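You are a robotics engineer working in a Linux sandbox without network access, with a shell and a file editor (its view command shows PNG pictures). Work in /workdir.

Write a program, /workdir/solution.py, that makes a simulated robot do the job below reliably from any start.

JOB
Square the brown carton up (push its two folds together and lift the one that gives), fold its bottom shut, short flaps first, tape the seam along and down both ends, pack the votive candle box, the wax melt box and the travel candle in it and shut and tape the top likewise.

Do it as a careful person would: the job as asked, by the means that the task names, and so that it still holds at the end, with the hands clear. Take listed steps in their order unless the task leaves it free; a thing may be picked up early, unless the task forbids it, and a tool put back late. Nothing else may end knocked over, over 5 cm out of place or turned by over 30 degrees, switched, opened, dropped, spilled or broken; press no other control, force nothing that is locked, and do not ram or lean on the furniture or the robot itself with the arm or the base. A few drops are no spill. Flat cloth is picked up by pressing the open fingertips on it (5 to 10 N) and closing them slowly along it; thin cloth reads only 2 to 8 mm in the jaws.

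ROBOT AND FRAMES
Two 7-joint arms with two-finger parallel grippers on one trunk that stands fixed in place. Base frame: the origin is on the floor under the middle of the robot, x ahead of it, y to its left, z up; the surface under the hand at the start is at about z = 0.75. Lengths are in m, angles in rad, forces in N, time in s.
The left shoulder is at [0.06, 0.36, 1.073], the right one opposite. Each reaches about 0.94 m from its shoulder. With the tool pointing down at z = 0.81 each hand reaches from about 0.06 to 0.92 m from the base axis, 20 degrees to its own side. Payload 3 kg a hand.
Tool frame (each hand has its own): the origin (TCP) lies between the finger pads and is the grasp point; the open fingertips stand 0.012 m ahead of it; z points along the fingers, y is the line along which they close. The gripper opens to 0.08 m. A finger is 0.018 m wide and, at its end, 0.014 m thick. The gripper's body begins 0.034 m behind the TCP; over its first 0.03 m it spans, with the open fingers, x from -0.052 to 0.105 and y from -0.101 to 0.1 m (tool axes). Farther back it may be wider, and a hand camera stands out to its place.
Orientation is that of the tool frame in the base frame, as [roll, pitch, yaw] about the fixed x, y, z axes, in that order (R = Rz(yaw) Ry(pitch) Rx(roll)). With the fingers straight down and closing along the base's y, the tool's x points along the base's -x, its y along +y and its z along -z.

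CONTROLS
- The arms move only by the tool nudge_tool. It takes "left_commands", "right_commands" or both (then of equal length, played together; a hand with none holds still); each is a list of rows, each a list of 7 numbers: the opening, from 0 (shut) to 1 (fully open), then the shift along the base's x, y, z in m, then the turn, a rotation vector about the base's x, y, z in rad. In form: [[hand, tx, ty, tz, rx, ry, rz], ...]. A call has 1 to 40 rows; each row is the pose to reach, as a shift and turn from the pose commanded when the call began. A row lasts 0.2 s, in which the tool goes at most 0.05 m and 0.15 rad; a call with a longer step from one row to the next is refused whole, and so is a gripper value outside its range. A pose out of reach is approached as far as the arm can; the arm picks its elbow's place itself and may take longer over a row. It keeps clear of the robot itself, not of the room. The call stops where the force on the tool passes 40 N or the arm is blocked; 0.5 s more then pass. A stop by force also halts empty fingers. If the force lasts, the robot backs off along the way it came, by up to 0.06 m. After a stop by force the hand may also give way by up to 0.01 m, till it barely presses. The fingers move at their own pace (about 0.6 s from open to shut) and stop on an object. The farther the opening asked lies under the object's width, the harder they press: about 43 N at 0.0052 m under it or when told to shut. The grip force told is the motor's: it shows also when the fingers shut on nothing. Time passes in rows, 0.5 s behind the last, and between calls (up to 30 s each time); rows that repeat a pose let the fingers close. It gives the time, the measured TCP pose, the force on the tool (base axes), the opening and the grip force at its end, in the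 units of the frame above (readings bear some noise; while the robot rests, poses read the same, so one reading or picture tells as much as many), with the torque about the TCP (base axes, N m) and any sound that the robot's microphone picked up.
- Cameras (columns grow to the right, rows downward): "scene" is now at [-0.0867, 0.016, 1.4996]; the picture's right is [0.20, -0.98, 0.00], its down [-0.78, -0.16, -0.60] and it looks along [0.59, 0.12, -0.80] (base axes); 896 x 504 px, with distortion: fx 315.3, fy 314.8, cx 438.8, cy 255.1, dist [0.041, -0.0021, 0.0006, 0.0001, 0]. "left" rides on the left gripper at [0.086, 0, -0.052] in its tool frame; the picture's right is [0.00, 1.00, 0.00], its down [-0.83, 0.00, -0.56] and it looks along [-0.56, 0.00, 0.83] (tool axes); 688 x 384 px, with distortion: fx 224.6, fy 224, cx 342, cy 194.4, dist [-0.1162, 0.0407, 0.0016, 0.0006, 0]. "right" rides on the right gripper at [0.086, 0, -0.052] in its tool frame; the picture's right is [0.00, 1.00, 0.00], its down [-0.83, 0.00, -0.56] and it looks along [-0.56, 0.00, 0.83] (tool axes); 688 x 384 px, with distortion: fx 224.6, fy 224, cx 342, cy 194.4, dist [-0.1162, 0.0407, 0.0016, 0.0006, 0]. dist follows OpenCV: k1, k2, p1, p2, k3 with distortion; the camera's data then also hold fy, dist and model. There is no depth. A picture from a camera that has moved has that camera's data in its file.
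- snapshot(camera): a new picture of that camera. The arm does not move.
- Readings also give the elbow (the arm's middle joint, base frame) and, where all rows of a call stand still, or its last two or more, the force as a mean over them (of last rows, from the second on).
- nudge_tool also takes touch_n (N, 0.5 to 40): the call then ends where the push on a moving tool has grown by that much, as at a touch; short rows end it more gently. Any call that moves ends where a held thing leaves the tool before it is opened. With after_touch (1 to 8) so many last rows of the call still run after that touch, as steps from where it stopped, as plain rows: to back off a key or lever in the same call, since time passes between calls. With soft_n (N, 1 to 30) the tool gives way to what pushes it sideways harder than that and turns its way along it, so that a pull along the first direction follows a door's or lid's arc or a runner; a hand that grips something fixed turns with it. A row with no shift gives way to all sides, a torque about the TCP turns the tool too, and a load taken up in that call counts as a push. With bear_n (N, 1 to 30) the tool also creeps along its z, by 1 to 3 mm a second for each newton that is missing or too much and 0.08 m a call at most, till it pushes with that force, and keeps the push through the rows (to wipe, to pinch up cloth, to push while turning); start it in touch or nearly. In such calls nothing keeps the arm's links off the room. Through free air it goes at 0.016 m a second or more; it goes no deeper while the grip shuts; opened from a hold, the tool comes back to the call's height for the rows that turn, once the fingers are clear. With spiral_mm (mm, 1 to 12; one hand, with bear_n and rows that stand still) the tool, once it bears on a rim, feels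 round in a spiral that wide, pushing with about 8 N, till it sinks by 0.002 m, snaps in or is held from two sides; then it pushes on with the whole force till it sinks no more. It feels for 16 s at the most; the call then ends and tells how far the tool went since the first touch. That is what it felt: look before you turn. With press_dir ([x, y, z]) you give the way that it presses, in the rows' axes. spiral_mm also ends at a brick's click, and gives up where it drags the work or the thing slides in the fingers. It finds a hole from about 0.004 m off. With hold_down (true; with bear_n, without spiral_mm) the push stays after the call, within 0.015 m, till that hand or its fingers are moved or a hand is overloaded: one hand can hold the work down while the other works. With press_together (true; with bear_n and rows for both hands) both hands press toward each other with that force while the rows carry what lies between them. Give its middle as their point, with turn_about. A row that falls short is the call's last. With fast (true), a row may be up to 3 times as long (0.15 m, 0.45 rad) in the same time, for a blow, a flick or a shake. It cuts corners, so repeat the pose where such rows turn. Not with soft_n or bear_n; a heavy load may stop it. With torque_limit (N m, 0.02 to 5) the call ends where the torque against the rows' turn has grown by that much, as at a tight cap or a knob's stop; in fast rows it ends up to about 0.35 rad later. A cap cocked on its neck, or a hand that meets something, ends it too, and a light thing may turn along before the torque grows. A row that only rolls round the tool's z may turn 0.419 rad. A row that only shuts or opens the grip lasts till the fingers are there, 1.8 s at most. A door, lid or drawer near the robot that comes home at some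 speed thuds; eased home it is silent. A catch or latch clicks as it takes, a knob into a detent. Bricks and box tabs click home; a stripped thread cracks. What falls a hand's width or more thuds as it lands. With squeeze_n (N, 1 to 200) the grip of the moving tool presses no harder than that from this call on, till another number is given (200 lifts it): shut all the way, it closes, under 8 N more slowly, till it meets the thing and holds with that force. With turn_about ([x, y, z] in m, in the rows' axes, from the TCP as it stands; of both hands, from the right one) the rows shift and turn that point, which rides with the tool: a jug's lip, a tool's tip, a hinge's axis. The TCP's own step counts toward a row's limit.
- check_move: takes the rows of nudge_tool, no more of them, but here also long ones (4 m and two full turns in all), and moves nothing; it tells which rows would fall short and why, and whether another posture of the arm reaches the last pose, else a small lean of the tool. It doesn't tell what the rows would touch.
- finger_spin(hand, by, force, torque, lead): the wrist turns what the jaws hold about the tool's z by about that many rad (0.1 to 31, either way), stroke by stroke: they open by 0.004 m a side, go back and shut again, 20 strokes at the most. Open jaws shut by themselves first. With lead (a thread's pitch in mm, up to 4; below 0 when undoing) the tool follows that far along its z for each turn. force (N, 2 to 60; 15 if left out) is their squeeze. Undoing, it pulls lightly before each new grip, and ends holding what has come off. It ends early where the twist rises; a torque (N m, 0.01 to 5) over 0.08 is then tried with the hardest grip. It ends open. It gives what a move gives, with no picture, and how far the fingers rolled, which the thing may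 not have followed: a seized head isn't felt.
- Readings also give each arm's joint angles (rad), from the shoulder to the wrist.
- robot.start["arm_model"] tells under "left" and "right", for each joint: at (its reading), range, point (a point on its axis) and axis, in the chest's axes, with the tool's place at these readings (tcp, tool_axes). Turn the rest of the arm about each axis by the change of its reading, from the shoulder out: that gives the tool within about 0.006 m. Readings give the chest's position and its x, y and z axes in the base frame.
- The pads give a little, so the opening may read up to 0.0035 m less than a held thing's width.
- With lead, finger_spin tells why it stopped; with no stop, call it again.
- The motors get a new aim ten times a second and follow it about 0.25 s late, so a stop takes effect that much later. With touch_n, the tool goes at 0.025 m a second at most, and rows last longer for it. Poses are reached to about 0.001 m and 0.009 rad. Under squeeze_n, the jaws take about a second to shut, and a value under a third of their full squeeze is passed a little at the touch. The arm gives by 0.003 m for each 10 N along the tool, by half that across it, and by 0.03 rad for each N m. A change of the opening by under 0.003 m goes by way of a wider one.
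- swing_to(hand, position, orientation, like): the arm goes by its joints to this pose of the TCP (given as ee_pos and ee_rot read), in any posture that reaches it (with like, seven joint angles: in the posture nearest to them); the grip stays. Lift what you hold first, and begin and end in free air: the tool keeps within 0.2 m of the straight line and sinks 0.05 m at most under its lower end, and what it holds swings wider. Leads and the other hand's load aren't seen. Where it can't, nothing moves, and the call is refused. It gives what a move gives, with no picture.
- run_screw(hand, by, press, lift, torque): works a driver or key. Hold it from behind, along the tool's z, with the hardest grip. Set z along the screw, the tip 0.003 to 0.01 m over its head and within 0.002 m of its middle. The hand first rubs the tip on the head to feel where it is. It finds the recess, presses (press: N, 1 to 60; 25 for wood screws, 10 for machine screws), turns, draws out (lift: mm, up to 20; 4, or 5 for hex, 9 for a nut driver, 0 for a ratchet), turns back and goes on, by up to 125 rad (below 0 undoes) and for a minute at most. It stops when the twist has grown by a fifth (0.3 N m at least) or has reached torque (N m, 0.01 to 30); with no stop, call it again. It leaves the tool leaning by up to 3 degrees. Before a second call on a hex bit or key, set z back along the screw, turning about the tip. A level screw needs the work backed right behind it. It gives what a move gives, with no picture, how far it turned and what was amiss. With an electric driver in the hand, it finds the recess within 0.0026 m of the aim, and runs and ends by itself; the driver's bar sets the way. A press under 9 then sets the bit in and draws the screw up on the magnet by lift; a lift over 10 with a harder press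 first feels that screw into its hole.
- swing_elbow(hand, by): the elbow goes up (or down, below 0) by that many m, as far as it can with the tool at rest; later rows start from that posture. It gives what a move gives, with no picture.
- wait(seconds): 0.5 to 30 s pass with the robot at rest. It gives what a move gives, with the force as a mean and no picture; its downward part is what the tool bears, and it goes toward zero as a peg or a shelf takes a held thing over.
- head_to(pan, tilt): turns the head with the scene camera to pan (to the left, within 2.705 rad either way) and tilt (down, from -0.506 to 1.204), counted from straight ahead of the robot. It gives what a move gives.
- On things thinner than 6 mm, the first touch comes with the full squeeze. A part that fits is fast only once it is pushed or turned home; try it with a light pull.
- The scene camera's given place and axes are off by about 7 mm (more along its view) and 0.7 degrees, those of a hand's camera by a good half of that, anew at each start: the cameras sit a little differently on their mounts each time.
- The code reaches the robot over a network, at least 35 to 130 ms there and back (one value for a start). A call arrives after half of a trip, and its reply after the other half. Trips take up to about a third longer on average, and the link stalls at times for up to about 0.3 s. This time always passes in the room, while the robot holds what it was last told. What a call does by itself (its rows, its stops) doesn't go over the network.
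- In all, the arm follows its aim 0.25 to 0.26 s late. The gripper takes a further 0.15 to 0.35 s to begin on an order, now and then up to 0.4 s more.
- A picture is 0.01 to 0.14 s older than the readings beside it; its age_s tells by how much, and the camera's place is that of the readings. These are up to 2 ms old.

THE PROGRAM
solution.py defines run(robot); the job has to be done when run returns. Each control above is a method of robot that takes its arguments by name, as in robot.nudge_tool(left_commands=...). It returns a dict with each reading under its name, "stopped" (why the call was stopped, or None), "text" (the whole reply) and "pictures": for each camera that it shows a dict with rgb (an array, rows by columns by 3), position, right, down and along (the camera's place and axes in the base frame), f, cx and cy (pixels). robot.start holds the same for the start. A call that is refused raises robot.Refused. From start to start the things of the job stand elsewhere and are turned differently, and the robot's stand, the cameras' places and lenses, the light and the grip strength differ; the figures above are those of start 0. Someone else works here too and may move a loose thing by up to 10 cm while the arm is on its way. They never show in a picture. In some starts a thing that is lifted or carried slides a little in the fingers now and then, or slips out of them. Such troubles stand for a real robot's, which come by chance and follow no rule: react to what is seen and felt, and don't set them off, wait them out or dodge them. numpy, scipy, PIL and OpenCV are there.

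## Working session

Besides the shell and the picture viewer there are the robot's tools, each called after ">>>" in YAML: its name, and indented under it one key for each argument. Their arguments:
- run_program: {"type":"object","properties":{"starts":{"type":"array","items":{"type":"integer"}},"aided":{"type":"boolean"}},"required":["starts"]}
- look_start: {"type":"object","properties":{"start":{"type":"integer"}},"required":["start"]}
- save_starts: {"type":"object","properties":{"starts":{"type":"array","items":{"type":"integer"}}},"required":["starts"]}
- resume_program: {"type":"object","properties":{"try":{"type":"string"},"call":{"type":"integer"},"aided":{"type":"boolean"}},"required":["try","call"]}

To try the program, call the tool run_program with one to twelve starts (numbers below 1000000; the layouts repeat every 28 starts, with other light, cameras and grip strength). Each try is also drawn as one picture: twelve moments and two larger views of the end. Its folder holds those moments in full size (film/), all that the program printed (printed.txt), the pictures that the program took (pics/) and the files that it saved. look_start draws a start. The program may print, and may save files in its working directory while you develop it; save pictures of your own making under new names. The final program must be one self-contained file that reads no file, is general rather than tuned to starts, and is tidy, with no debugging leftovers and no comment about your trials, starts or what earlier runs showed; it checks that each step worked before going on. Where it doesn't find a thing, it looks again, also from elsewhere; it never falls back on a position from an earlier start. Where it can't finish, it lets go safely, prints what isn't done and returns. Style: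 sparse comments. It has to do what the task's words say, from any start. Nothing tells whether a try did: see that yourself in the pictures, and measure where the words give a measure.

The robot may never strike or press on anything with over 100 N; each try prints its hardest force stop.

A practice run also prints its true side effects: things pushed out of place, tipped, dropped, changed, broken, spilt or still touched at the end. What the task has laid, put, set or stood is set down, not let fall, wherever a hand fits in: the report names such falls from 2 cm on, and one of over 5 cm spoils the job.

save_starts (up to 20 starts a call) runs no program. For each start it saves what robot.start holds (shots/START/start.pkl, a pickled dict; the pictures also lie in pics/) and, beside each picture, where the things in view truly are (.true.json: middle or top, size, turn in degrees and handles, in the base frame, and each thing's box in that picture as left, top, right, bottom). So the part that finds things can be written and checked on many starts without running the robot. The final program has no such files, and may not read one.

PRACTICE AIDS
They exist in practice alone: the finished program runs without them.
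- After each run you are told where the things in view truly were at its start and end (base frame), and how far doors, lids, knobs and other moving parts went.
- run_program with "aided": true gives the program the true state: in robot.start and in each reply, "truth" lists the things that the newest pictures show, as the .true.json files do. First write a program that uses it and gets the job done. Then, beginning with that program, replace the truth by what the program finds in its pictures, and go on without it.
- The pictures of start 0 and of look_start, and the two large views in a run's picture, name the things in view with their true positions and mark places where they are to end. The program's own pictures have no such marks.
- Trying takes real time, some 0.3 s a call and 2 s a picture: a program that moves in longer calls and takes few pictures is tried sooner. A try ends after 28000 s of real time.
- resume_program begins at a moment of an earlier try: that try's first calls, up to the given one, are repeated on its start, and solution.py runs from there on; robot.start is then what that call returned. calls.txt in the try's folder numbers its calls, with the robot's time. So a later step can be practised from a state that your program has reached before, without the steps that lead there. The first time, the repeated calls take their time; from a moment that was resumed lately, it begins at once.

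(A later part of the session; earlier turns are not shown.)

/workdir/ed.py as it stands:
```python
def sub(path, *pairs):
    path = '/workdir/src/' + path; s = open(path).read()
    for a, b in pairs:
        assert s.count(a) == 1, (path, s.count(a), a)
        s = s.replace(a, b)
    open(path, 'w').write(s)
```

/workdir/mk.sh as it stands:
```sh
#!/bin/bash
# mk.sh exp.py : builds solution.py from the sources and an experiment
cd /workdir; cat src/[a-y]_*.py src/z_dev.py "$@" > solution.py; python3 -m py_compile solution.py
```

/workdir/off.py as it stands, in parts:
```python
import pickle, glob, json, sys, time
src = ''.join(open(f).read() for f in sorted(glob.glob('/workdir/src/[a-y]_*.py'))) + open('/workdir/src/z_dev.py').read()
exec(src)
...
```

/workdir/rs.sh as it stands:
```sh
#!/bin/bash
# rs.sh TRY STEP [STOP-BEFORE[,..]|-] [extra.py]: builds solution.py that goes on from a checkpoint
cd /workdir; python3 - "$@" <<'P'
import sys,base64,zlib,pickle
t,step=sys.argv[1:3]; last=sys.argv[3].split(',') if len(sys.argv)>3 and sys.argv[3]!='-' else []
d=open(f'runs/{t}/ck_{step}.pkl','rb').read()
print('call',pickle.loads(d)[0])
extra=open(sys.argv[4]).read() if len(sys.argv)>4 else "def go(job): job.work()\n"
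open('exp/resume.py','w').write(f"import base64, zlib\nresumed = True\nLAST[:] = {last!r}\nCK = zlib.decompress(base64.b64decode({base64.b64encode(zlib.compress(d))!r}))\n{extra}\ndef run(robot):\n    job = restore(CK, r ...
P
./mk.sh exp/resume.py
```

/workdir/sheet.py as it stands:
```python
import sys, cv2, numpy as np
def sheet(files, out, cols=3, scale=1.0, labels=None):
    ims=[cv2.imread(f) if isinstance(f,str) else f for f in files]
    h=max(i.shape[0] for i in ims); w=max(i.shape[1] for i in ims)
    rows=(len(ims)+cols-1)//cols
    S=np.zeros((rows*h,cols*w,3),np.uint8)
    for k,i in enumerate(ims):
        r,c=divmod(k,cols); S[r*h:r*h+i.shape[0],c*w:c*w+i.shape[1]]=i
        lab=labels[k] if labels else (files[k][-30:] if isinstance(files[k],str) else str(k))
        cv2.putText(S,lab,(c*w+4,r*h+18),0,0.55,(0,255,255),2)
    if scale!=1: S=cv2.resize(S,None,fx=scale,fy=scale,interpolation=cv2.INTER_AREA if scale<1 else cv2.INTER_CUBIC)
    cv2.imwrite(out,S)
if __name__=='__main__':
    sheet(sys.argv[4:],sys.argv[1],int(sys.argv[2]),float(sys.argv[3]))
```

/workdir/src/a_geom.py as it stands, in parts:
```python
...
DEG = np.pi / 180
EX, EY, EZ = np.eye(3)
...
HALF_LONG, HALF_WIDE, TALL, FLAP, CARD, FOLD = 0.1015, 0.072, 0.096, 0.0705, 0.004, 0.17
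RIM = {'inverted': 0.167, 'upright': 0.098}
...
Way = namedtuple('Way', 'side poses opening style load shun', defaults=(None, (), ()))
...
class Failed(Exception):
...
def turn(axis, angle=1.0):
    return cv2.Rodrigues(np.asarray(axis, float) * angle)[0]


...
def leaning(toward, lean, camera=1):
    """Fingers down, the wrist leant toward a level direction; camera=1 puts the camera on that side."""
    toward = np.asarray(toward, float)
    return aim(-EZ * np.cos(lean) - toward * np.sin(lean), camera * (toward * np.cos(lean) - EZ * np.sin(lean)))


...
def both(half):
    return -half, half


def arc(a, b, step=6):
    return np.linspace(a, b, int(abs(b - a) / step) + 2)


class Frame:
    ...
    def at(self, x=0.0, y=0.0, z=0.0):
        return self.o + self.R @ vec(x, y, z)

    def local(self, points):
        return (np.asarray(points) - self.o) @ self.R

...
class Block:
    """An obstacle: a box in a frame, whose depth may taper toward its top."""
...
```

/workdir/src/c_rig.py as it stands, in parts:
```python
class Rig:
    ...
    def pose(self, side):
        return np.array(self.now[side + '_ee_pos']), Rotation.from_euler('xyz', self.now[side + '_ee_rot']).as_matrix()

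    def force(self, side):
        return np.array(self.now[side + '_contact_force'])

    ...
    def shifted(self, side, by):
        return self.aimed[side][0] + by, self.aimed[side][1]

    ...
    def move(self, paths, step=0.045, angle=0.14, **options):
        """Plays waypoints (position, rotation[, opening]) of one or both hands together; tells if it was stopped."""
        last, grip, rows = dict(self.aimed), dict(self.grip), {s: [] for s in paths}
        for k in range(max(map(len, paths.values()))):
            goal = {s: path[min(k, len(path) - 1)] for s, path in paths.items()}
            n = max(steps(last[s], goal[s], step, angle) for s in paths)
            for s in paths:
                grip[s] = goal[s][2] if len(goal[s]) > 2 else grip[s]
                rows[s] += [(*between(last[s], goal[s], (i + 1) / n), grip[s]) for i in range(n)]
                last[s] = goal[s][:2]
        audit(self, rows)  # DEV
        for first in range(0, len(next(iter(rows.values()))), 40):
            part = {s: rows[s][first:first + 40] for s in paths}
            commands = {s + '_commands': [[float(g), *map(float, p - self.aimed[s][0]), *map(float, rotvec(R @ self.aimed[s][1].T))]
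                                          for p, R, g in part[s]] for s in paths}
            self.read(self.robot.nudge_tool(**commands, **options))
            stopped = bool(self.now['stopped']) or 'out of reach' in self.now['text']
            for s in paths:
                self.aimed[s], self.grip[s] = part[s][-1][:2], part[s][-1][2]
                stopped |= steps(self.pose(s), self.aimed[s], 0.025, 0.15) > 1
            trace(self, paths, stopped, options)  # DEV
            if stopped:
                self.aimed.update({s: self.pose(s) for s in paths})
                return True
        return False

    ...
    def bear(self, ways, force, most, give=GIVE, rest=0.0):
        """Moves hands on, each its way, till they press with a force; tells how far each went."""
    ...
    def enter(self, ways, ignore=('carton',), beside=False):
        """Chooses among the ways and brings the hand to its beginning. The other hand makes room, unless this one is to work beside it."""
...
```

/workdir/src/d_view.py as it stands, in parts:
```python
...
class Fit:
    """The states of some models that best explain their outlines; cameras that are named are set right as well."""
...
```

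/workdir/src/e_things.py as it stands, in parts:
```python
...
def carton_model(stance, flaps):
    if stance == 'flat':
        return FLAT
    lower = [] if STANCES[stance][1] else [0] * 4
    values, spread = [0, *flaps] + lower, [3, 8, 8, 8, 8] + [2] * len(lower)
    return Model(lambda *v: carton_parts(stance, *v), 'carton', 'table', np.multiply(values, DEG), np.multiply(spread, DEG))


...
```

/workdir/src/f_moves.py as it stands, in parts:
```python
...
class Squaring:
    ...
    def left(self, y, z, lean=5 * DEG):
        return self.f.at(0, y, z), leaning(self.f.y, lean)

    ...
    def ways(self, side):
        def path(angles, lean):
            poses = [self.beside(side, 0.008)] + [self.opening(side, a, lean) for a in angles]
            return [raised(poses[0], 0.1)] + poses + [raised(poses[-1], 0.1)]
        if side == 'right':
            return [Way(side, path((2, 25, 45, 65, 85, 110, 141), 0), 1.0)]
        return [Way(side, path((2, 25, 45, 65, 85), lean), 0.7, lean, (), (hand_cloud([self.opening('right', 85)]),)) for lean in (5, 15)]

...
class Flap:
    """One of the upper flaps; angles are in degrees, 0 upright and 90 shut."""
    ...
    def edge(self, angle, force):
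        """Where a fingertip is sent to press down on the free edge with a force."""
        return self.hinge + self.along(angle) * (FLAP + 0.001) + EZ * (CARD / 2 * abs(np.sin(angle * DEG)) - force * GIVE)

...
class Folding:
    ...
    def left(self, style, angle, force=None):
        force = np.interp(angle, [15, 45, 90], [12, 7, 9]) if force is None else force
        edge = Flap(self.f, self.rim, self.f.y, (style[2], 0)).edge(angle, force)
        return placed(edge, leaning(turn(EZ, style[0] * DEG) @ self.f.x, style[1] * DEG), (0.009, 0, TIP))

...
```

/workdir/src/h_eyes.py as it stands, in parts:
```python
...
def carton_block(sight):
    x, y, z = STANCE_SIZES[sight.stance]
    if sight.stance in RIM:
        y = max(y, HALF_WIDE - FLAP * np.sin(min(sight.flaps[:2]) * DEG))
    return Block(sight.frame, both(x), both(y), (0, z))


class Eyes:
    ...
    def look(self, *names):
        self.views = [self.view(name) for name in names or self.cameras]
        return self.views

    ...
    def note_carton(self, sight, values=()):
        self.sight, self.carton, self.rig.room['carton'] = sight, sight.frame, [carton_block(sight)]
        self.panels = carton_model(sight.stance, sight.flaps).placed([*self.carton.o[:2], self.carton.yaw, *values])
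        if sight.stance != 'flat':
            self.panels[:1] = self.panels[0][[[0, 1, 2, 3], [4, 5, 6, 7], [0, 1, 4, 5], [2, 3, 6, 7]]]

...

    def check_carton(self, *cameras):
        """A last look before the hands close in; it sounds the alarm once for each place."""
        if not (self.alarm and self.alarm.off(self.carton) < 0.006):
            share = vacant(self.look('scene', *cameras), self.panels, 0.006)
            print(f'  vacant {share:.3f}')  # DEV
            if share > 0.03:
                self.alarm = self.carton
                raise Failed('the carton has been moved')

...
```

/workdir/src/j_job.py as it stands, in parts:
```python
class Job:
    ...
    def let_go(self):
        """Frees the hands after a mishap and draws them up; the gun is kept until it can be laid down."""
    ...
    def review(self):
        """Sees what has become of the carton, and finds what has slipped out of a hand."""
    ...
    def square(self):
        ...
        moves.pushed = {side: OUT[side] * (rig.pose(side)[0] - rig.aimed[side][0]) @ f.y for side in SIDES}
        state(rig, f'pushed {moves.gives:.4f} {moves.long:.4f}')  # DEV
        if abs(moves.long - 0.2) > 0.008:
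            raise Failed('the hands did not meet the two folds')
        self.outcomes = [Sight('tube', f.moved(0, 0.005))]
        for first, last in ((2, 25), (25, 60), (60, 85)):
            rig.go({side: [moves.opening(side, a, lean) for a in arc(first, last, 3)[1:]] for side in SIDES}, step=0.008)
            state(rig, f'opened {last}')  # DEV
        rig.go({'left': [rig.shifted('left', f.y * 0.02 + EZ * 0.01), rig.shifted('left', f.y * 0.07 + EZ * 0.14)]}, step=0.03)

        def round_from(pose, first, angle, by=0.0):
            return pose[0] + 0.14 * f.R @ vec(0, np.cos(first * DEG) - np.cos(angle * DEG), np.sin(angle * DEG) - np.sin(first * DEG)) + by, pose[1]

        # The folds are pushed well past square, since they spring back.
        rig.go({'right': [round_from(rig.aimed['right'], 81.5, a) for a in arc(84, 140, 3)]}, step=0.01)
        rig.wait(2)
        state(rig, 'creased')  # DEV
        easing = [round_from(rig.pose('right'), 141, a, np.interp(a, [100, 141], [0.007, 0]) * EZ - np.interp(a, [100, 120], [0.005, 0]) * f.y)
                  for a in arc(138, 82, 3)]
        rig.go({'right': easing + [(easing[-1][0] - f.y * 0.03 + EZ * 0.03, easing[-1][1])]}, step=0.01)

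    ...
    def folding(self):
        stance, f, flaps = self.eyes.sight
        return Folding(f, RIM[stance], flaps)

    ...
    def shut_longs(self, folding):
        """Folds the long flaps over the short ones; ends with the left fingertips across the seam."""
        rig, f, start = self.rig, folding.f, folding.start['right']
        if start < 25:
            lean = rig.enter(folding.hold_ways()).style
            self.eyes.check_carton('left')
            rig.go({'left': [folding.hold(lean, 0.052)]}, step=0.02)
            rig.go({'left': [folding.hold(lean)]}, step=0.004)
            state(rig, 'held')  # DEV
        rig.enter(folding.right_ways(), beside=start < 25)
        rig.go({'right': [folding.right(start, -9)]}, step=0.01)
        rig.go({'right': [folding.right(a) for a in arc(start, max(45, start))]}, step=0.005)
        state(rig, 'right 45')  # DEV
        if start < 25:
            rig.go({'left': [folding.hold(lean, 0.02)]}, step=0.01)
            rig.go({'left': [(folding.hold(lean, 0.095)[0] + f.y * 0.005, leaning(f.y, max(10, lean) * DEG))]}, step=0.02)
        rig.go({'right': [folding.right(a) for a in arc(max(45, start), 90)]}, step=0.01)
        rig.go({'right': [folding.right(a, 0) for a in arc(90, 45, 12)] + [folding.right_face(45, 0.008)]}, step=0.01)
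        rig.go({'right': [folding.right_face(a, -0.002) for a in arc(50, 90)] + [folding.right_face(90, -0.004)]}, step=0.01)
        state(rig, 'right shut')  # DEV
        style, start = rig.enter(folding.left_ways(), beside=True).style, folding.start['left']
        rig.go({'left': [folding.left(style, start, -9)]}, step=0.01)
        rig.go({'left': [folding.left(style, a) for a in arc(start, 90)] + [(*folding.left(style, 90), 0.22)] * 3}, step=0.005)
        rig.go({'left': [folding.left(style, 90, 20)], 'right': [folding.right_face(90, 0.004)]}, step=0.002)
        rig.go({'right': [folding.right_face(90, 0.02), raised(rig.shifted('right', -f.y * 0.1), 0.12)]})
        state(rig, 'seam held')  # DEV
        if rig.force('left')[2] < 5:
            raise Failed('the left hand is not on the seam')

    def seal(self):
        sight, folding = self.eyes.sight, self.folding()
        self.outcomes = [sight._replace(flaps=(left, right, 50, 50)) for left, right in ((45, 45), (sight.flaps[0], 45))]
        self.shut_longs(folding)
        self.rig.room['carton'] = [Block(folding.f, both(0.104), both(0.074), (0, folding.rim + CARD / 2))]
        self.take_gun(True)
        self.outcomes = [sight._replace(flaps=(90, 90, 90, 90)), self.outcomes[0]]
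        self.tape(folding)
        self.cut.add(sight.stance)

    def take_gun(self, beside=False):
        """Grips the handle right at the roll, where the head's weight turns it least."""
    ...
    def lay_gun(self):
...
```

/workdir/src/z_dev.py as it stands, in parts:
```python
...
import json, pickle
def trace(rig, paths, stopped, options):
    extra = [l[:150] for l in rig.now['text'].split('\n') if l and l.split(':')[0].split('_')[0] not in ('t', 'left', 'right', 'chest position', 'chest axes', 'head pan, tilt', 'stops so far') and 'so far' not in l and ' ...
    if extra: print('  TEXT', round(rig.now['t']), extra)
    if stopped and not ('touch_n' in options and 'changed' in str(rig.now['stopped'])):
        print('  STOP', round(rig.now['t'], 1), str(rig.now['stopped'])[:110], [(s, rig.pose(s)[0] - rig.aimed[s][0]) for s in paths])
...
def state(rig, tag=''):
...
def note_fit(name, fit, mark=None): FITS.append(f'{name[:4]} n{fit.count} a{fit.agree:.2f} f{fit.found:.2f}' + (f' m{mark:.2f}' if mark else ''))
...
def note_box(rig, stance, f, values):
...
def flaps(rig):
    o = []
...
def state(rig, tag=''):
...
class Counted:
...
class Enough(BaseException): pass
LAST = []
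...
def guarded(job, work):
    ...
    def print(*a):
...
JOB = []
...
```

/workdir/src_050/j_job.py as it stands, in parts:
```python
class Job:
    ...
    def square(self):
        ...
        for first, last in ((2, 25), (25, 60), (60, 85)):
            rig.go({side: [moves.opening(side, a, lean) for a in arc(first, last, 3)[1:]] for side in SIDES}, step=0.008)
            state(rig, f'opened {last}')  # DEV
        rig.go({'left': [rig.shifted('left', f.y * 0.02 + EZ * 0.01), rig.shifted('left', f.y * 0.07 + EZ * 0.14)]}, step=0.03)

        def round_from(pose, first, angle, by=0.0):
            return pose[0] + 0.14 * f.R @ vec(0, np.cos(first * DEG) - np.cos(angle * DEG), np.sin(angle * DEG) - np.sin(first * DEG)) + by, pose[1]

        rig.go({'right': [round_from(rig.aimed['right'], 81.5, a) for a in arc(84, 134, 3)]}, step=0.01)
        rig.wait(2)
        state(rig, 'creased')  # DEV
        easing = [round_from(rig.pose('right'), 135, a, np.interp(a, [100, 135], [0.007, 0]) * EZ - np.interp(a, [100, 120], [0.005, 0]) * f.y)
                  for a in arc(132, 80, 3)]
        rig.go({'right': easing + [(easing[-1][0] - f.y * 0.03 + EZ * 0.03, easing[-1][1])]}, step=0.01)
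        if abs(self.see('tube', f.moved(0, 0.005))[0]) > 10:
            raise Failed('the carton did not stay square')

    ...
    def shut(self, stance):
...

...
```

View /workdir/v/a.png

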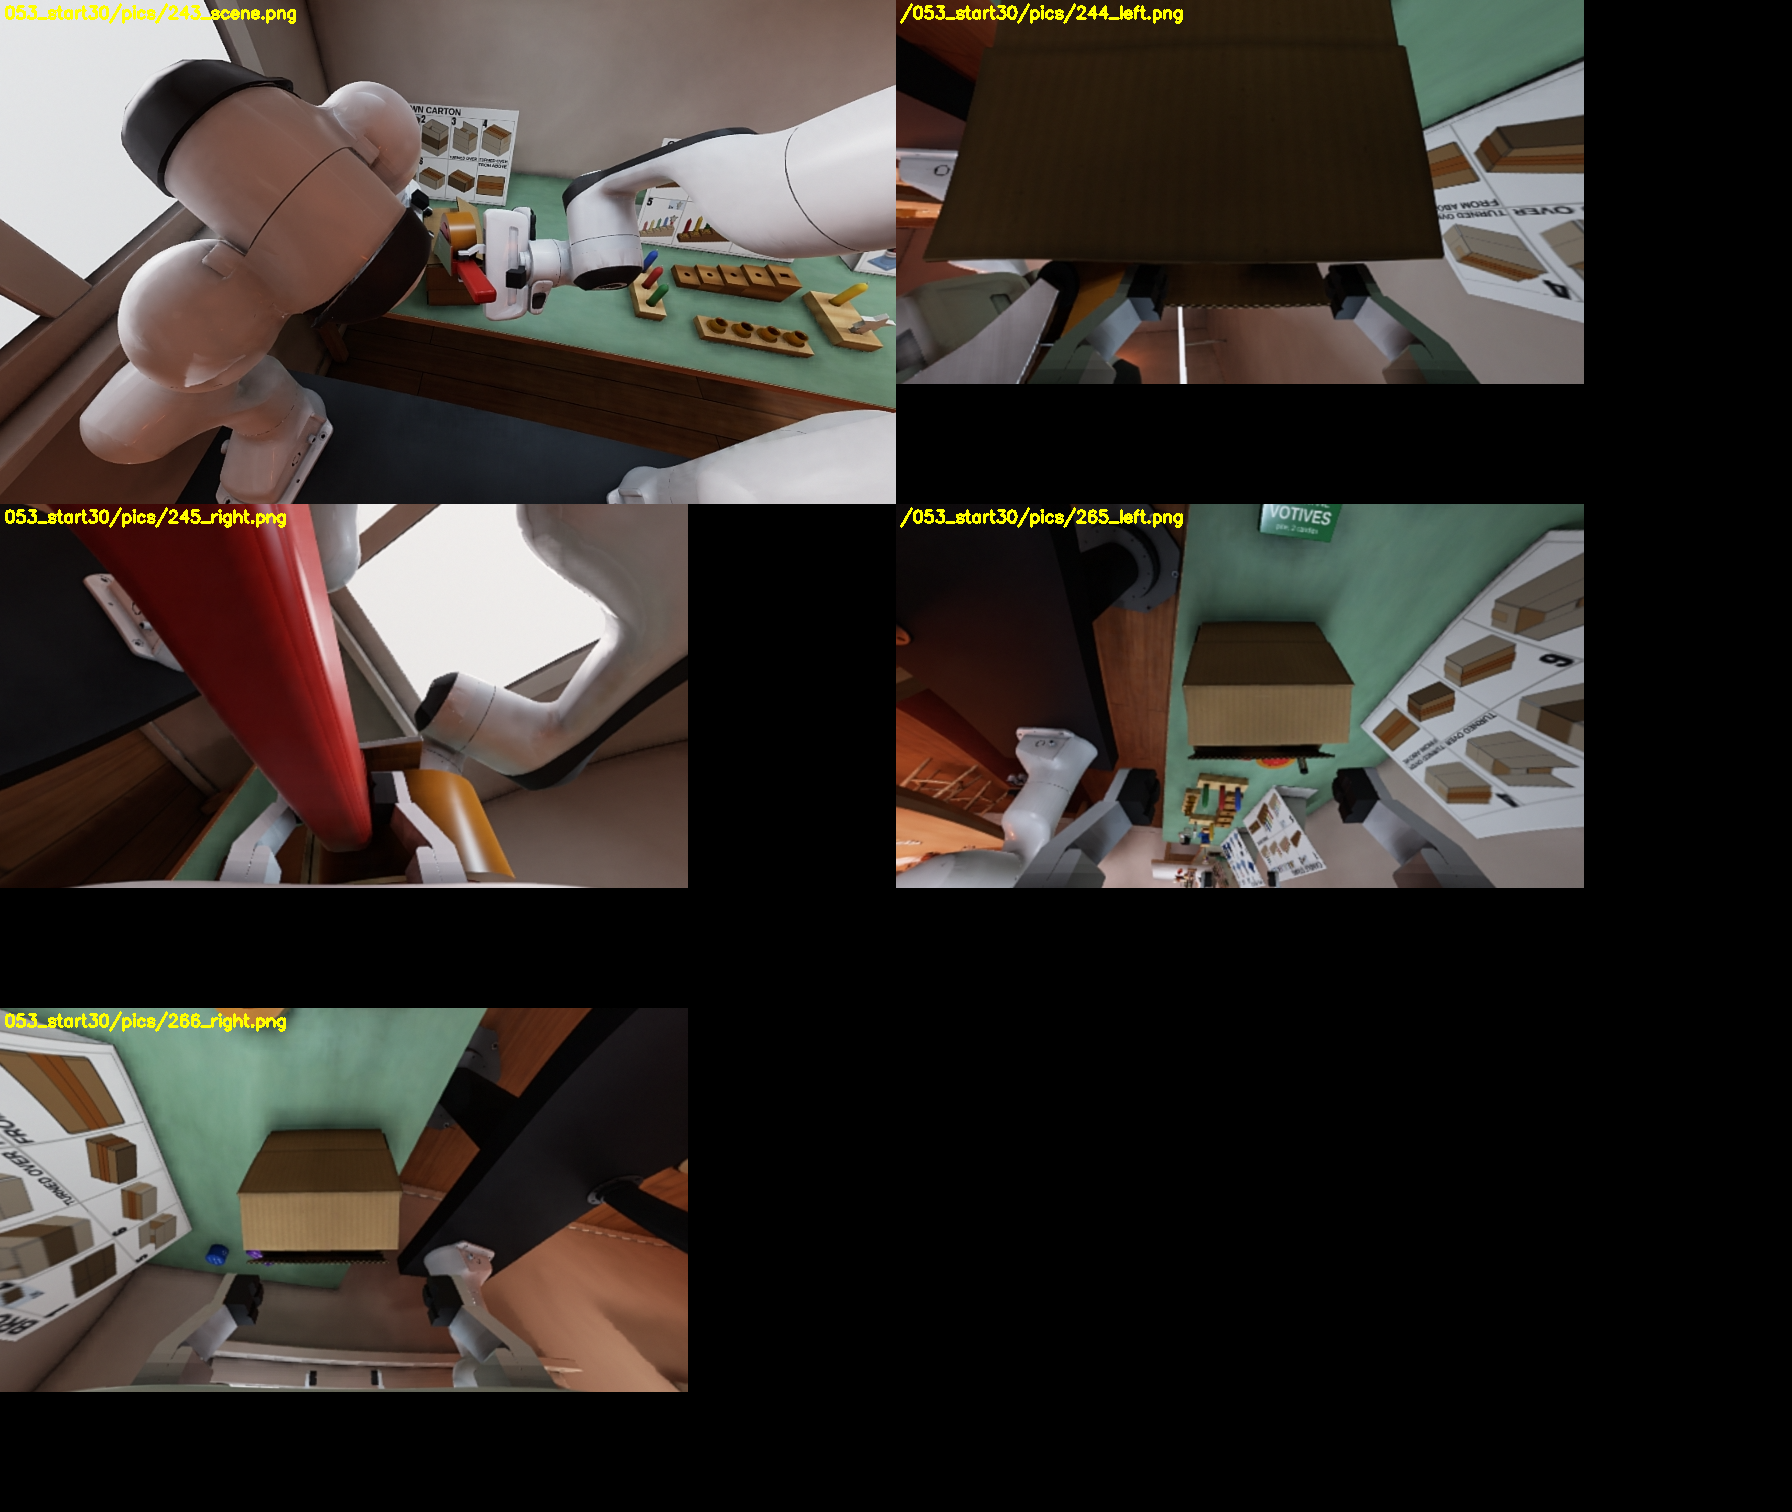

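```bash
cd /workdir && python - <<'E'
from ed import sub
sub('c_rig.py', ("for first in range(0, len(next(iter(rows.values()))), 40):\n            part = {s: rows[s][first:first + 40] for s in paths}",
 "most = 40\n        most = FINE[0] or most  # DEV\n        for first in range(0, len(next(iter(rows.values()))), most):\n            part = {s: rows[s][first:first + most] for s in paths}"))
sub('z_dev.py', ("def trace(rig, paths, stopped, options):\n", """FINE = [0]
def trace(rig, paths, stopped, options):
    if FINE[0]:
        fr = __import__('sys')._getframe(1)
        while fr.f_code.co_name in ('move', 'go', 'set_grip', 'swing'): fr = fr.f_back
        state(rig, f'  {fr.f_code.co_name}:{fr.f_lineno} r{rig.heard.count("rip")} ' + ' '.join(s[0] + str((1000 * JOB[0].eyes.carton.local(rig.pose(s)[0])).round().astype(int)) for s in paths))
"""))
open('src/z_dev.py','a').write('''def inspect(job):
    """Pictures of both end walls."""
    rig, (stance, f, _) = job.rig, job.eyes.sight
    for end in (1, -1):
        ways = [Way(s, [(f.at(end * x, 0, RIM[stance] + z), leaning(turn(EZ, a * DEG) @ f.x * end, 0))], 1.0) for x, z in ((0.13, 0.07), (0.11, 0.12)) for a in (0, 30, -30, 60, -60) for s in ('right', 'left')]
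        job.eyes.look(rig.enter(ways, ()).side)
''')
E
cat > exp/a.py <<'E'
def go(job):
    JOB[:] = [job]; FINE[0] = 5
    job.shut_longs(job.folding())
    job.eyes.look()
E
./rs.sh 053_start9 10seal - exp/a.py
```

```text
call 109
```

>>> resume_program:
  try: "053_start9"
  call: 109
  aided: true

```text
start 9: the program ran to its end; ended at 273 s after 40 calls; force stops 0; side effects: pa carton front bottom is still touched; pa carton back bottom is still touched; picture: runs/054_start9/film.png
truly, at the start (base frame, m): brown carton middle [0.44, 0.16, 0.752], turned -90.0 degrees; votive candle box middle [0.43, 0.395, 0.77], turned 58.0 degrees; brown carton inside top [0.398, 0.16, 0.823], turned -90.0 degrees; wax melt box middle [0.338, 0.453, 0.764], turned 93.0 degrees; travel candle middle [0.626, 0.402, 0.77], turned 110.0 degrees; brown carton back wall middle [0.44, 0.02, 0.761], turned to 178.0 degrees (shut 90.0, open 0.0); brown carton back top flap middle [0.524, 0.02, 0.761], turned to 0.0 degrees (shut 90.0, open 0.0); brown carton front top flap middle [0.524, 0.16, 0.752], turned to 0.0 degrees (shut 90.0, open 0.0); brown carton left wall middle [0.44, 0.19, 0.758], turned to 2.0 degrees (shut 90.0, open 0.0); brown carton left top flap middle [0.52, 0.19, 0.758], turned to 0.0 degrees (shut 90.0, open 0.0); brown carton back bottom flap middle [0.356, 0.02, 0.761], turned to 0.0 degrees (shut 90.0, open 0.0); brown carton front bottom flap middle [0.356, 0.16, 0.752], turned to 0.0 degrees (shut 90.0, open 0.0); brown carton left bottom flap middle [0.36, 0.19, 0.758], turned to 0.0 degrees (shut 90.0, open 0.0); carton leaflet middle [0.769, 0.09, 0.883], turned -90.0 degrees; red tape gun middle [0.459, -0.213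, 0.779], turned 5.0 degrees
truly, at the end (base frame, m): brown carton middle [0.476, 0.061, 0.87], turned 2.0 degrees; votive candle box middle [0.43, 0.395, 0.77], turned 58.0 degrees; brown carton inside top [0.473, 0.134, 0.909], turned 2.0 degrees; wax melt box middle [0.338, 0.453, 0.764], turned 93.0 degrees; travel candle middle [0.626, 0.402, 0.77], turned 110.0 degrees; brown carton left bottom flap middle [0.41, 0.13, 0.912], turned to 89.6 degrees (shut 90.0, open 0.0); brown carton front bottom flap middle [0.475, 0.098, 0.918], turned to 88.6 degrees (shut 90.0, open 0.0); brown carton left wall middle [0.375, 0.129, 0.867], turned to 87.2 degrees (shut 90.0, open 0.0); brown carton back bottom flap middle [0.478, 0.179, 0.936], turned to 52.1 degrees (shut 90.0, open 0.0); brown carton right bottom flap middle [0.542, 0.139, 0.912], turned to 89.5 degrees (shut 90.0, open 0.0); brown carton back wall middle [0.477, 0.205, 0.865], turned to 92.8 degrees (shut 90.0, open 0.0); brown carton left top flap middle [0.375, 0.126, 0.787], turned to 0.2 degrees (shut 90.0, open 0.0); brown carton front top flap middle [0.476, 0.057, 0.786], turned to -1.3 degrees (shut 90.0, open 0.0); brown carton right wall middle [0.578, 0.137, 0.867], turned to 87.2 degrees (shut 90.0, open 0.0); brown carton right top flap middle [0.578, 0.134, 0.787], turned to 0.0 degrees (shut 90.0, open 0.0); red tape gun middle [0.459, -0.213, 0.779], turned 5.0 degrees
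truly, parts that move: brown carton back wall turns from 90 (shut) to 0 (open) degrees: 178 at the start, 44.9 to 178 on the way, 92.8 at the end; brown carton back top flap turns from 90 (shut) to 0 (open) degrees: 0 at the start, -1.1 to 19.3 on the way, 19.1 at the end; brown carton front top flap turns from 90 (shut) to 0 (open) degrees: 0 at the start, -6.3 to 1.9 on the way, -1.3 at the end; brown carton left wall turns from 90 (shut) to 0 (open) degrees: 2 at the start, 2 to 135.1 on the way, 87.2 at the end; brown carton left top flap turns from 90 (shut) to 0 (open) degrees: 0 at the start, 0 to 0.2 on the way, 0.2 at the end; brown carton back bottom flap turns from 90 (shut) to 0 (open) degrees: 0 at the start, -1.5 to 52.1 on the way, 52.1 at the end; brown carton front bottom flap turns from 90 (shut) to 0 (open) degrees: 0 at the start, -1.7 to 90.4 on the way, 88.6 at the end; brown carton left bottom flap turns from 90 (shut) to 0 (open) degrees: 0 at the start, 0 to 106.6 on the way, 89.6 at the end
UNDONE shutting and taping the bottom, packing the votive candle box, packing the wax melt box, packing the travel candle, shutting and taping the top
```

```bash
cd /workdir && sed -n '/right shut/,$p' runs/054_start9/log.txt | cut -c1-150; python sheet.py v/a.png 2 1.0 $(ls runs/054_start9/pics/*.png | tail -3)
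```

```text
251 right shut L 0,1,0 R 2,1,8 B= sq87 @2,3,0.3
254   swing_over:510 r0 l[  0  45 269] L 1,0,0 R 1,0,9 B= sq87 @2,3,0.3
256   note_swing:2084 r0  L 0,0,0 R 1,1,10 B= sq87 @2,3,0.3
257   swing_over:514 r0 l[-60  70 285] L 0,-1,1 R 1,-1,9 B= sq87 @2,3,0.3
258   shut_longs:1834 r0 l[-59  70 256] L 0,0,0 R 2,1,8 B= sq87 @2,3,0.3
260   shut_longs:1835 r0 l[-59  59 251] L -2,1,9 R 0,0,7 B= Bk7 sq87 @2,3,0.1
262   shut_longs:1835 r0 l[-59  41 247] L -1,4,7 R 0,-3,8 B= Bk21 sq87 @2,2,0.3
263   shut_longs:1835 r0 l[-58  25 239] L 0,1,5 R 0,-1,8 B= Bk35 sq87 @2,3,0.3
265   shut_longs:1835 r0 l[-58  12 223] L 0,0,0 R 1,0,9 B= Bk12 sq87 @2,3,0.1
266   shut_longs:1835 r0 l[-58   3 211] L -3,-3,12 R 2,1,8 B= Bk15 sq87 @2,3,0.3
268   shut_longs:1835 r0 l[-58  -3 194] L 0,-7,17 R 0,6,8 Bf88 Bk40 Bl90 Br90 Tf-5 Tk15 sq87 @1,23,0.1
270   shut_longs:1835 r0 l[-58  -4 187] L -1,-9,16 R 0,5,11 Bf84 Bk49 Bl90 Br89 Tf-6 Tk19 sq87 @1,28,0.1
271   shut_longs:1836 r0 l[-58  -3 185] r[ 45 -31 188] L 0,-5,22 R 0,-1,0 Bf87 Bk51 Bl90 Br89 Tk19 sq87 @2,30,0.3
273   shut_longs:1837 r0 r[  45 -131  307] L 1,-4,19 R 0,-1,0 Bf88 Bk52 Bl90 Br90 Tk19 sq87 @2,31,0.6
273 seam held L 1,-4,19 R 0,-1,0 Bf88 Bk52 Bl90 Br90 Tk19 sq87 @2,31,0.6
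== 10end call 149 t 273
```

```bash
cd /workdir && python - <<'E'
from ed import sub
sub('f_moves.py', ("edge = Flap(self.f, self.rim, self.f.y, (style[2], 0)).edge(angle, force)\n",
 "edge = Flap(self.f, self.rim, self.f.y, (style[2], 0)).edge(angle, force) + self.f.y * np.interp(angle, [0, 30, 60, 85], [0.004, 0.0055, 0.0055, 0.001])\n"),
 ("(2, 25, 45, 65, 85, 110, 141)", "(2, 25, 45, 65, 85, 110, 138)"))
sub('j_job.py',
 ("        rig.go({'left': [rig.shifted('left', f.y * 0.02 + EZ * 0.01)", "        rig.bear({'right': -EZ}, 19, 0.012)\n        state(rig, 'borne')  # DEV\n        rig.go({'left': [rig.shifted('left', f.y * 0.02 + EZ * 0.01)"),
 ("for a in arc(84, 140, 3)]}, step=0.01)", "for a in arc(84, 134, 3)]}, step=0.01)"),
 ("round_from(rig.pose('right'), 141, a, np.interp(a, [100, 141], [0.007, 0])", "round_from(rig.pose('right'), 135, a, np.interp(a, [100, 135], [0.007, 0])"),
 ("for a in arc(138, 82, 3)]", "for a in arc(132, 82, 3)]"),
 ("        rig.go({'left': [folding.left(style, a) for a in arc(start, 90)] + [(*folding.left(style, 90), 0.22)] * 3}, step=0.005)\n",
  """        rig.go({'left': [folding.left(style, a) for a in arc(start, max(62, start))]}, step=0.005)
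        state(rig, 'left 62')  # DEV
        if rig.force('left')[2] < 1.2 and start < 40:
            raise Failed('the left flap slipped off the fingertips')
        rig.go({'left': [folding.left(style, a) for a in arc(max(62, start), 90)] + [(*folding.left(style, 90), 0.22)] * 3}, step=0.005)
"""),
 ("        self.rig.room['carton'] = [Block(folding.f, both(0.104), both(0.074), (0, folding.rim + CARD / 2))]\n        self.take_gun(True)\n",
  """        self.outcomes.insert(0, sight._replace(flaps=(90, 90, 90, 90)))
        self.eyes.see_shut(self.outcomes)
        folding = self.folding()
        self.take_gun(True)
        self.rig.room['carton'] = [Block(folding.f, both(0.13), both(0.095), (0, folding.rim + 0.02))]
"""),
 ("        self.outcomes = [sight._replace(flaps=(90, 90, 90, 90)), self.outcomes[0]]\n", ""),
)
sub('h_eyes.py',
 ("        y = max(y, HALF_WIDE - FLAP * np.sin(min(sight.flaps[:2]) * DEG))\n",
  "        y = max(y, HALF_WIDE - FLAP * np.sin(min(sight.flaps[:2]) * DEG))\n        z -= FLAP * (1 - np.cos(np.clip(min(sight.flaps), 0, 90) * DEG))\n"),
 ("    def check_carton(self, *cameras):", """    def see_shut(self, guesses):
        \"\"\"Measures the carton while the left hand holds it shut.\"\"\"
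        views = self.look('scene', 'right')
        fits = [Fit(views, [carton_model(guess.stance, guess.flaps)], [guess.frame]) for guess in guesses]
        for fit in fits: note_fit('shut', fit); print('   ', fit.frame, fit.doubt, (fit.values[:5] / DEG).round())  # DEV
        if max(fit.count for fit in fits) > 1.2 * fits[0].count + 10:
            raise Failed('the flaps are not shut')
        if fits[0].agree > 0.7 and fits[0].doubt[:2].max() < 0.002:
            self.note_carton(guesses[0]._replace(frame=fits[0].frame), fits[0].values)
        else:
            self.note_carton(guesses[0])
        note_box(self.rig, guesses[0].stance, self.carton, fits[0].values)  # DEV

    def check_carton(self, *cameras):"""))
E
sed -n 1,20p src/h_eyes.py | grep -n "z -=" ; grep -n "self.panels = " src/h_eyes.py; grep -E "^==" runs/053_start32/log.txt | tr '\n' ';'
```

```text
10:        z -= FLAP * (1 - np.cos(np.clip(min(sight.flaps), 0, 90) * DEG))
20:        self.at, self.views, self.leaflets, self.panels = {}, [], [], []
56:        self.panels = carton_model(sight.stance, sight.flaps).placed([*self.carton.o[:2], self.carton.yaw, *values])
== 0survey call 0 t 0;== 1plan call 5 t 14;== 2square call 5 t 14;== 3review call 66 t 121;== 4square call 71 t 126;== 5review call 112 t 198;== 6tip call 117 t 203;== 7review call 134 t 235;== 8carry call 143 t 250;== 9review call 156 t 275;== 10crease_shorts call 161 t 281;== 11review call 173 t 305;== 12seal call 178 t 309;== 13lay_gun call 237 t 406;== 14review call 246 t 421;== 15seal call 251 t 427;== 16lay_gun call 277 t 477;== 17review call 286 t 490;== 18plan call 291 t 496;== 19seal call 291 t 496;== 20lay_gun call 347 t 603;== 21review call 357 t 617;== 22tip call 362 t 623;== 23review call 380 t 658;== 24tip call 385 t 668;==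 25review call 401 t 700;== 26spread_longs call 406 t 710;== 27review call 417 t 730;== 28pack call 422 t 733;== 29pack call 441 t 762;== 30pack call 461 t 790;== 31review call 479 t 816;== 32raise_longs call 484 t 823;== 33review call 492 t 835;== 34crease_shorts call 497 t 839;== 35review call 508 t 860;== 36seal call 513 t 862;== 37lay_gun call 582 t 990;== 38review call 593 t 1005;== 39end call 598 t 1011;
```

```bash
cd /workdir && cat > exp/b.py <<'E'
def go(job):
    JOB[:] = [job]
    tape = job.tape
    def fine(folding):
        FINE[0] = 5
        try: tape(folding)
        finally: FINE[0] = 0
    job.tape = fine
    try: job.seal()
    except Failed as e: print('FAILED', e); job.let_go()
    del job.tape
    job.lay_gun(); job.review(); inspect(job)
E
./rs.sh 053_start32 12seal - exp/b.py
```

```text
call 178
```

>>> resume_program:
  try: "053_start32"
  call: 178
  aided: true

```text
start 32: the program crashed; ended at 314 s after 6 calls; force stops 1, the hardest at 40 N; side effects: none; picture: runs/055_start32/film.png
truly, at the start (base frame, m): brown carton middle [0.587, 0.207, 0.752], turned 8.0 degrees; votive candle box middle [0.61, 0.389, 0.77], turned 157.0 degrees; brown carton inside top [0.593, 0.165, 0.823], turned 8.0 degrees; wax melt box middle [0.5, 0.371, 0.764], turned -123.0 degrees; travel candle middle [0.832, 0.422, 0.77], turned -133.0 degrees; brown carton left bottom flap middle [0.568, 0.123, 0.758], turned to 0.0 degrees (shut 90.0, open 0.0); brown carton front bottom flap middle [0.599, 0.123, 0.752], turned to 0.0 degrees (shut 90.0, open 0.0); brown carton left wall middle [0.557, 0.202, 0.758], turned to 2.0 degrees (shut 90.0, open 0.0); red tape gun middle [0.662, -0.098, 0.779], turned -3.0 degrees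; brown carton left top flap middle [0.546, 0.282, 0.758], turned to 0.0 degrees (shut 90.0, open 0.0); brown carton front top flap middle [0.575, 0.29, 0.752], turned to 0.0 degrees (shut 90.0, open 0.0); brown carton back bottom flap middle [0.737, 0.143, 0.761], turned to 0.0 degrees (shut 90.0, open 0.0); brown carton back wall middle [0.726, 0.226, 0.761], turned to 178.0 degrees (shut 90.0, open 0.0); brown carton back top flap middle [0.714, 0.309, 0.761], turned to 0.0 degrees (shut 90.0, open 0.0)
truly, at the end (base frame, m): votive candle box middle [0.684, 0.405, 0.77], turned 158.0 degrees; brown carton inside top [0.572, 0.15, 0.823], turned -77.0 degrees; wax melt box middle [0.503, 0.425, 0.764], turned -123.0 degrees; travel candle middle [0.832, 0.422, 0.77], turned -133.0 degrees; brown carton left wall middle [0.607, 0.189, 0.758], turned to 2.0 degrees (shut 90.0, open 0.0); brown carton left bottom flap middle [0.529, 0.171, 0.758], turned to 0.4 degrees (shut 90.0, open 0.0); brown carton front bottom flap middle [0.532, 0.141, 0.752], turned to 0.0 degrees (shut 90.0, open 0.0); brown carton back wall middle [0.644, 0.023, 0.761], turned to 178.0 degrees (shut 90.0, open 0.0); brown carton back bottom flap middle [0.562, 0.005, 0.76], turned to 0.4 degrees (shut 90.0, open 0.0); brown carton left top flap middle [0.685, 0.206, 0.758], turned to 0.4 degrees (shut 90.0, open 0.0); brown carton front top flap middle [0.695, 0.178, 0.752], turned to 0.0 degrees (shut 90.0, open 0.0); brown carton back top flap middle [0.726, 0.041, 0.76], turned to 0.5 degrees (shut 90.0, open 0.0); red tape gun middle [0.672, -0.119, 0.779], turned -15.0 degrees; advent candle middle [0.595, -0.415, 0.808], turned 90.0 degrees; advent candle middle [0.65, -0.415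, 0.808], turned 90.0 degrees; candle cup middle [0.56, -0.552, 0.778], turned 90.0 degrees
truly, parts that move: brown carton left bottom flap turns from 90 (shut) to 0 (open) degrees: 0 at the start, 0 to 0.5 on the way, 0.4 at the end; brown carton front bottom flap turns from 90 (shut) to 0 (open) degrees: 0 at the start, 0 to 0 on the way, 0 at the end; brown carton left wall turns from 90 (shut) to 0 (open) degrees: 2 at the start, 2 to 2 on the way, 2 at the end; brown carton left top flap turns from 90 (shut) to 0 (open) degrees: 0 at the start, 0 to 0.5 on the way, 0.4 at the end; brown carton front top flap turns from 90 (shut) to 0 (open) degrees: 0 at the start, 0 to 0 on the way, 0 at the end; brown carton back bottom flap turns from 90 (shut) to 0 (open) degrees: 0 at the start, 0 to 0.7 on the way, 0.4 at the end; brown carton back wall turns from 90 (shut) to 0 (open) degrees: 178 at the start, 178 to 178 on the way, 178 at the end; brown carton back top flap turns from 90 (shut) to 0 (open) degrees: 0 at the start, 0 to 0.6 on the way, 0.5 at the end
REPLAY OFF right 0.0016
Traceback (most recent call last):
  File "solution.py", line 2284, in run
    job = restore(CK, robot); guarded(job, lambda: go(job))
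                              ~~~~~~~^^^^^^^^^^^^^^^^^^^^^^
  File "solution.py", line 2244, in guarded
    try: work()
         ~~~~^^
  File "solution.py", line 2284, in <lambda>
    job = restore(CK, robot); guarded(job, lambda: go(job))
                                                   ~~^^^^^
  File "solution.py", line 2281, in go
    job.lay_gun(); job.review(); inspect(job)
    ~~~~~~~~~~~^^
  File "solution.py", line 1900, in lay_gun
    homes = [self.gun_home.moved(x, y) for x, y in ((0, 0), (0, 0.018), (0, -0.018), (-0.018, 0))]
             ^^^^^^^^^^^^^^^^^^^
AttributeError: 'NoneType' object has no attribute 'moved'
```

```bash
cd /workdir && ./rs.sh 053_start30 10seal - exp/b.py
```

```text
call 95
```

>>> resume_program:
  try: "053_start30"
  call: 95
  aided: true

```text
start 30: the program crashed; ended at 195 s after 5 calls; force stops 0; side effects: none; picture: runs/056_start30/film.png
truly, at the start (base frame, m): brown carton middle [0.464, 0.122, 0.752], turned -76.0 degrees; votive candle box middle [0.482, 0.327, 0.77], turned 9.0 degrees; brown carton inside top [0.423, 0.111, 0.823], turned -76.0 degrees; wax melt box middle [0.617, 0.438, 0.764], turned -42.0 degrees; travel candle middle [0.752, 0.474, 0.77], turned -82.0 degrees; brown carton back top flap middle [0.579, 0.006, 0.761], turned to 0.0 degrees (shut 90.0, open 0.0); brown carton back wall middle [0.498, -0.014, 0.761], turned to 178.0 degrees (shut 90.0, open 0.0); red tape gun middle [0.591, -0.153, 0.779], turned 8.0 degrees; brown carton front top flap middle [0.545, 0.142, 0.752], turned to 0.0 degrees (shut 90.0, open 0.0); brown carton back bottom flap middle [0.417, -0.034, 0.761], turned to 0.0 degrees (shut 90.0, open 0.0); brown carton left top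 flap middle [0.534, 0.17, 0.758], turned to 0.0 degrees (shut 90.0, open 0.0); brown carton left wall middle [0.457, 0.151, 0.758], turned to 2.0 degrees (shut 90.0, open 0.0); brown carton front bottom flap middle [0.383, 0.101, 0.752], turned to 0.0 degrees (shut 90.0, open 0.0); brown carton left bottom flap middle [0.379, 0.131, 0.758], turned to 0.0 degrees (shut 90.0, open 0.0); carton leaflet middle [0.921, 0.184, 0.883], turned -87.0 degrees
truly, at the end (base frame, m): brown carton middle [0.467, 0.116, 0.752], turned -77.0 degrees; votive candle box middle [0.482, 0.327, 0.77], turned 9.0 degrees; brown carton inside top [0.426, 0.107, 0.823], turned -77.0 degrees; wax melt box middle [0.617, 0.438, 0.764], turned -42.0 degrees; travel candle middle [0.752, 0.474, 0.77], turned -82.0 degrees; brown carton left wall middle [0.46, 0.15, 0.778], turned to 18.3 degrees (shut 90.0, open 0.0); brown carton back wall middle [0.496, -0.013, 0.8], turned to 161.7 degrees (shut 90.0, open 0.0); brown carton left top flap middle [0.538, 0.167, 0.778], turned to 0.0 degrees (shut 90.0, open 0.0); brown carton back top flap middle [0.578, 0.005, 0.8], turned to 0.0 degrees (shut 90.0, open 0.0); brown carton left bottom flap middle [0.382, 0.132, 0.778], turned to 0.0 degrees (shut 90.0, open 0.0); brown carton back bottom flap middle [0.414, -0.031, 0.799], turned to 0.2 degrees (shut 90.0, open 0.0); brown carton front top flap middle [0.549, 0.135, 0.752], turned to 0.1 degrees (shut 90.0, open 0.0); brown carton right wall middle [0.504, -0.047, 0.774], turned to 18.3 degrees (shut 90.0, open 0.0); brown carton front bottom flap middle [0.386, 0.098, 0.752], turned to 0.1 degrees (shut 90.0, open 0.0); brown carton right top flap middle [0.582, -0.029, 0.774], turned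 to -0.1 degrees (shut 90.0, open 0.0); brown carton right bottom flap middle [0.426, -0.064, 0.774], turned to -0.0 degrees (shut 90.0, open 0.0)
truly, parts that move: brown carton back top flap turns from 90 (shut) to 0 (open) degrees: 0 at the start, 0 to 0 on the way, 0 at the end; brown carton back wall turns from 90 (shut) to 0 (open) degrees: 178 at the start, 100.7 to 178 on the way, 161.7 at the end; brown carton front top flap turns from 90 (shut) to 0 (open) degrees: 0 at the start, 0 to 0.1 on the way, 0.1 at the end; brown carton back bottom flap turns from 90 (shut) to 0 (open) degrees: 0 at the start, 0 to 0.2 on the way, 0.2 at the end; brown carton left top flap turns from 90 (shut) to 0 (open) degrees: 0 at the start, 0 to 0 on the way, 0 at the end; brown carton left wall turns from 90 (shut) to 0 (open) degrees: 2 at the start, 2 to 79.3 on the way, 18.3 at the end; brown carton front bottom flap turns from 90 (shut) to 0 (open) degrees: 0 at the start, 0 to 0.1 on the way, 0.1 at the end; brown carton left bottom flap turns from 90 (shut) to 0 (open) degrees: 0 at the start, 0 to 0 on the way, 0 at the end
Traceback (most recent call last):
  File "solution.py", line 2284, in run
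    job = restore(CK, robot); guarded(job, lambda: go(job))
                              ~~~~~~~^^^^^^^^^^^^^^^^^^^^^^
  File "solution.py", line 2244, in guarded
    try: work()
         ~~~~^^
  File "solution.py", line 2284, in <lambda>
    job = restore(CK, robot); guarded(job, lambda: go(job))
                                                   ~~^^^^^
  File "solution.py", line 2281, in go
    job.lay_gun(); job.review(); inspect(job)
    ~~~~~~~~~~~^^
  File "solution.py", line 1900, in lay_gun
    homes = [self.gun_home.moved(x, y) for x, y in ((0, 0), (0, 0.018), (0, -0.018), (-0.018, 0))]
             ^^^^^^^^^^^^^^^^^^^
AttributeError: 'NoneType' object has no attribute 'moved'
```

```bash
cd /workdir && cut -c1-150 runs/056_start30/log.txt | sed 's/ B= sq87//'; python sheet.py v/a.png 2 1.0 $(ls runs/056_start30/pics/*.png | tail -2)
```

```text
  vacant 0.302
FAILED the carton has been moved
```

```bash
cd /workdir && cat > exp/c.py <<'E'
_tape = Job.tape
def tape(self, folding):
    FINE[0] = 5
    try: _tape(self, folding)
    finally: FINE[0] = 0
Job.tape = tape
def run(robot):
    job = Job(Counted(robot)); LAST[:] = ['seal', 'review']
    def work():
        try: job.work()
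        except Enough: pass
        job.review(); inspect(job)
    guarded(job, work)
E
./mk.sh exp/c.py
```

```text
(no output)
```

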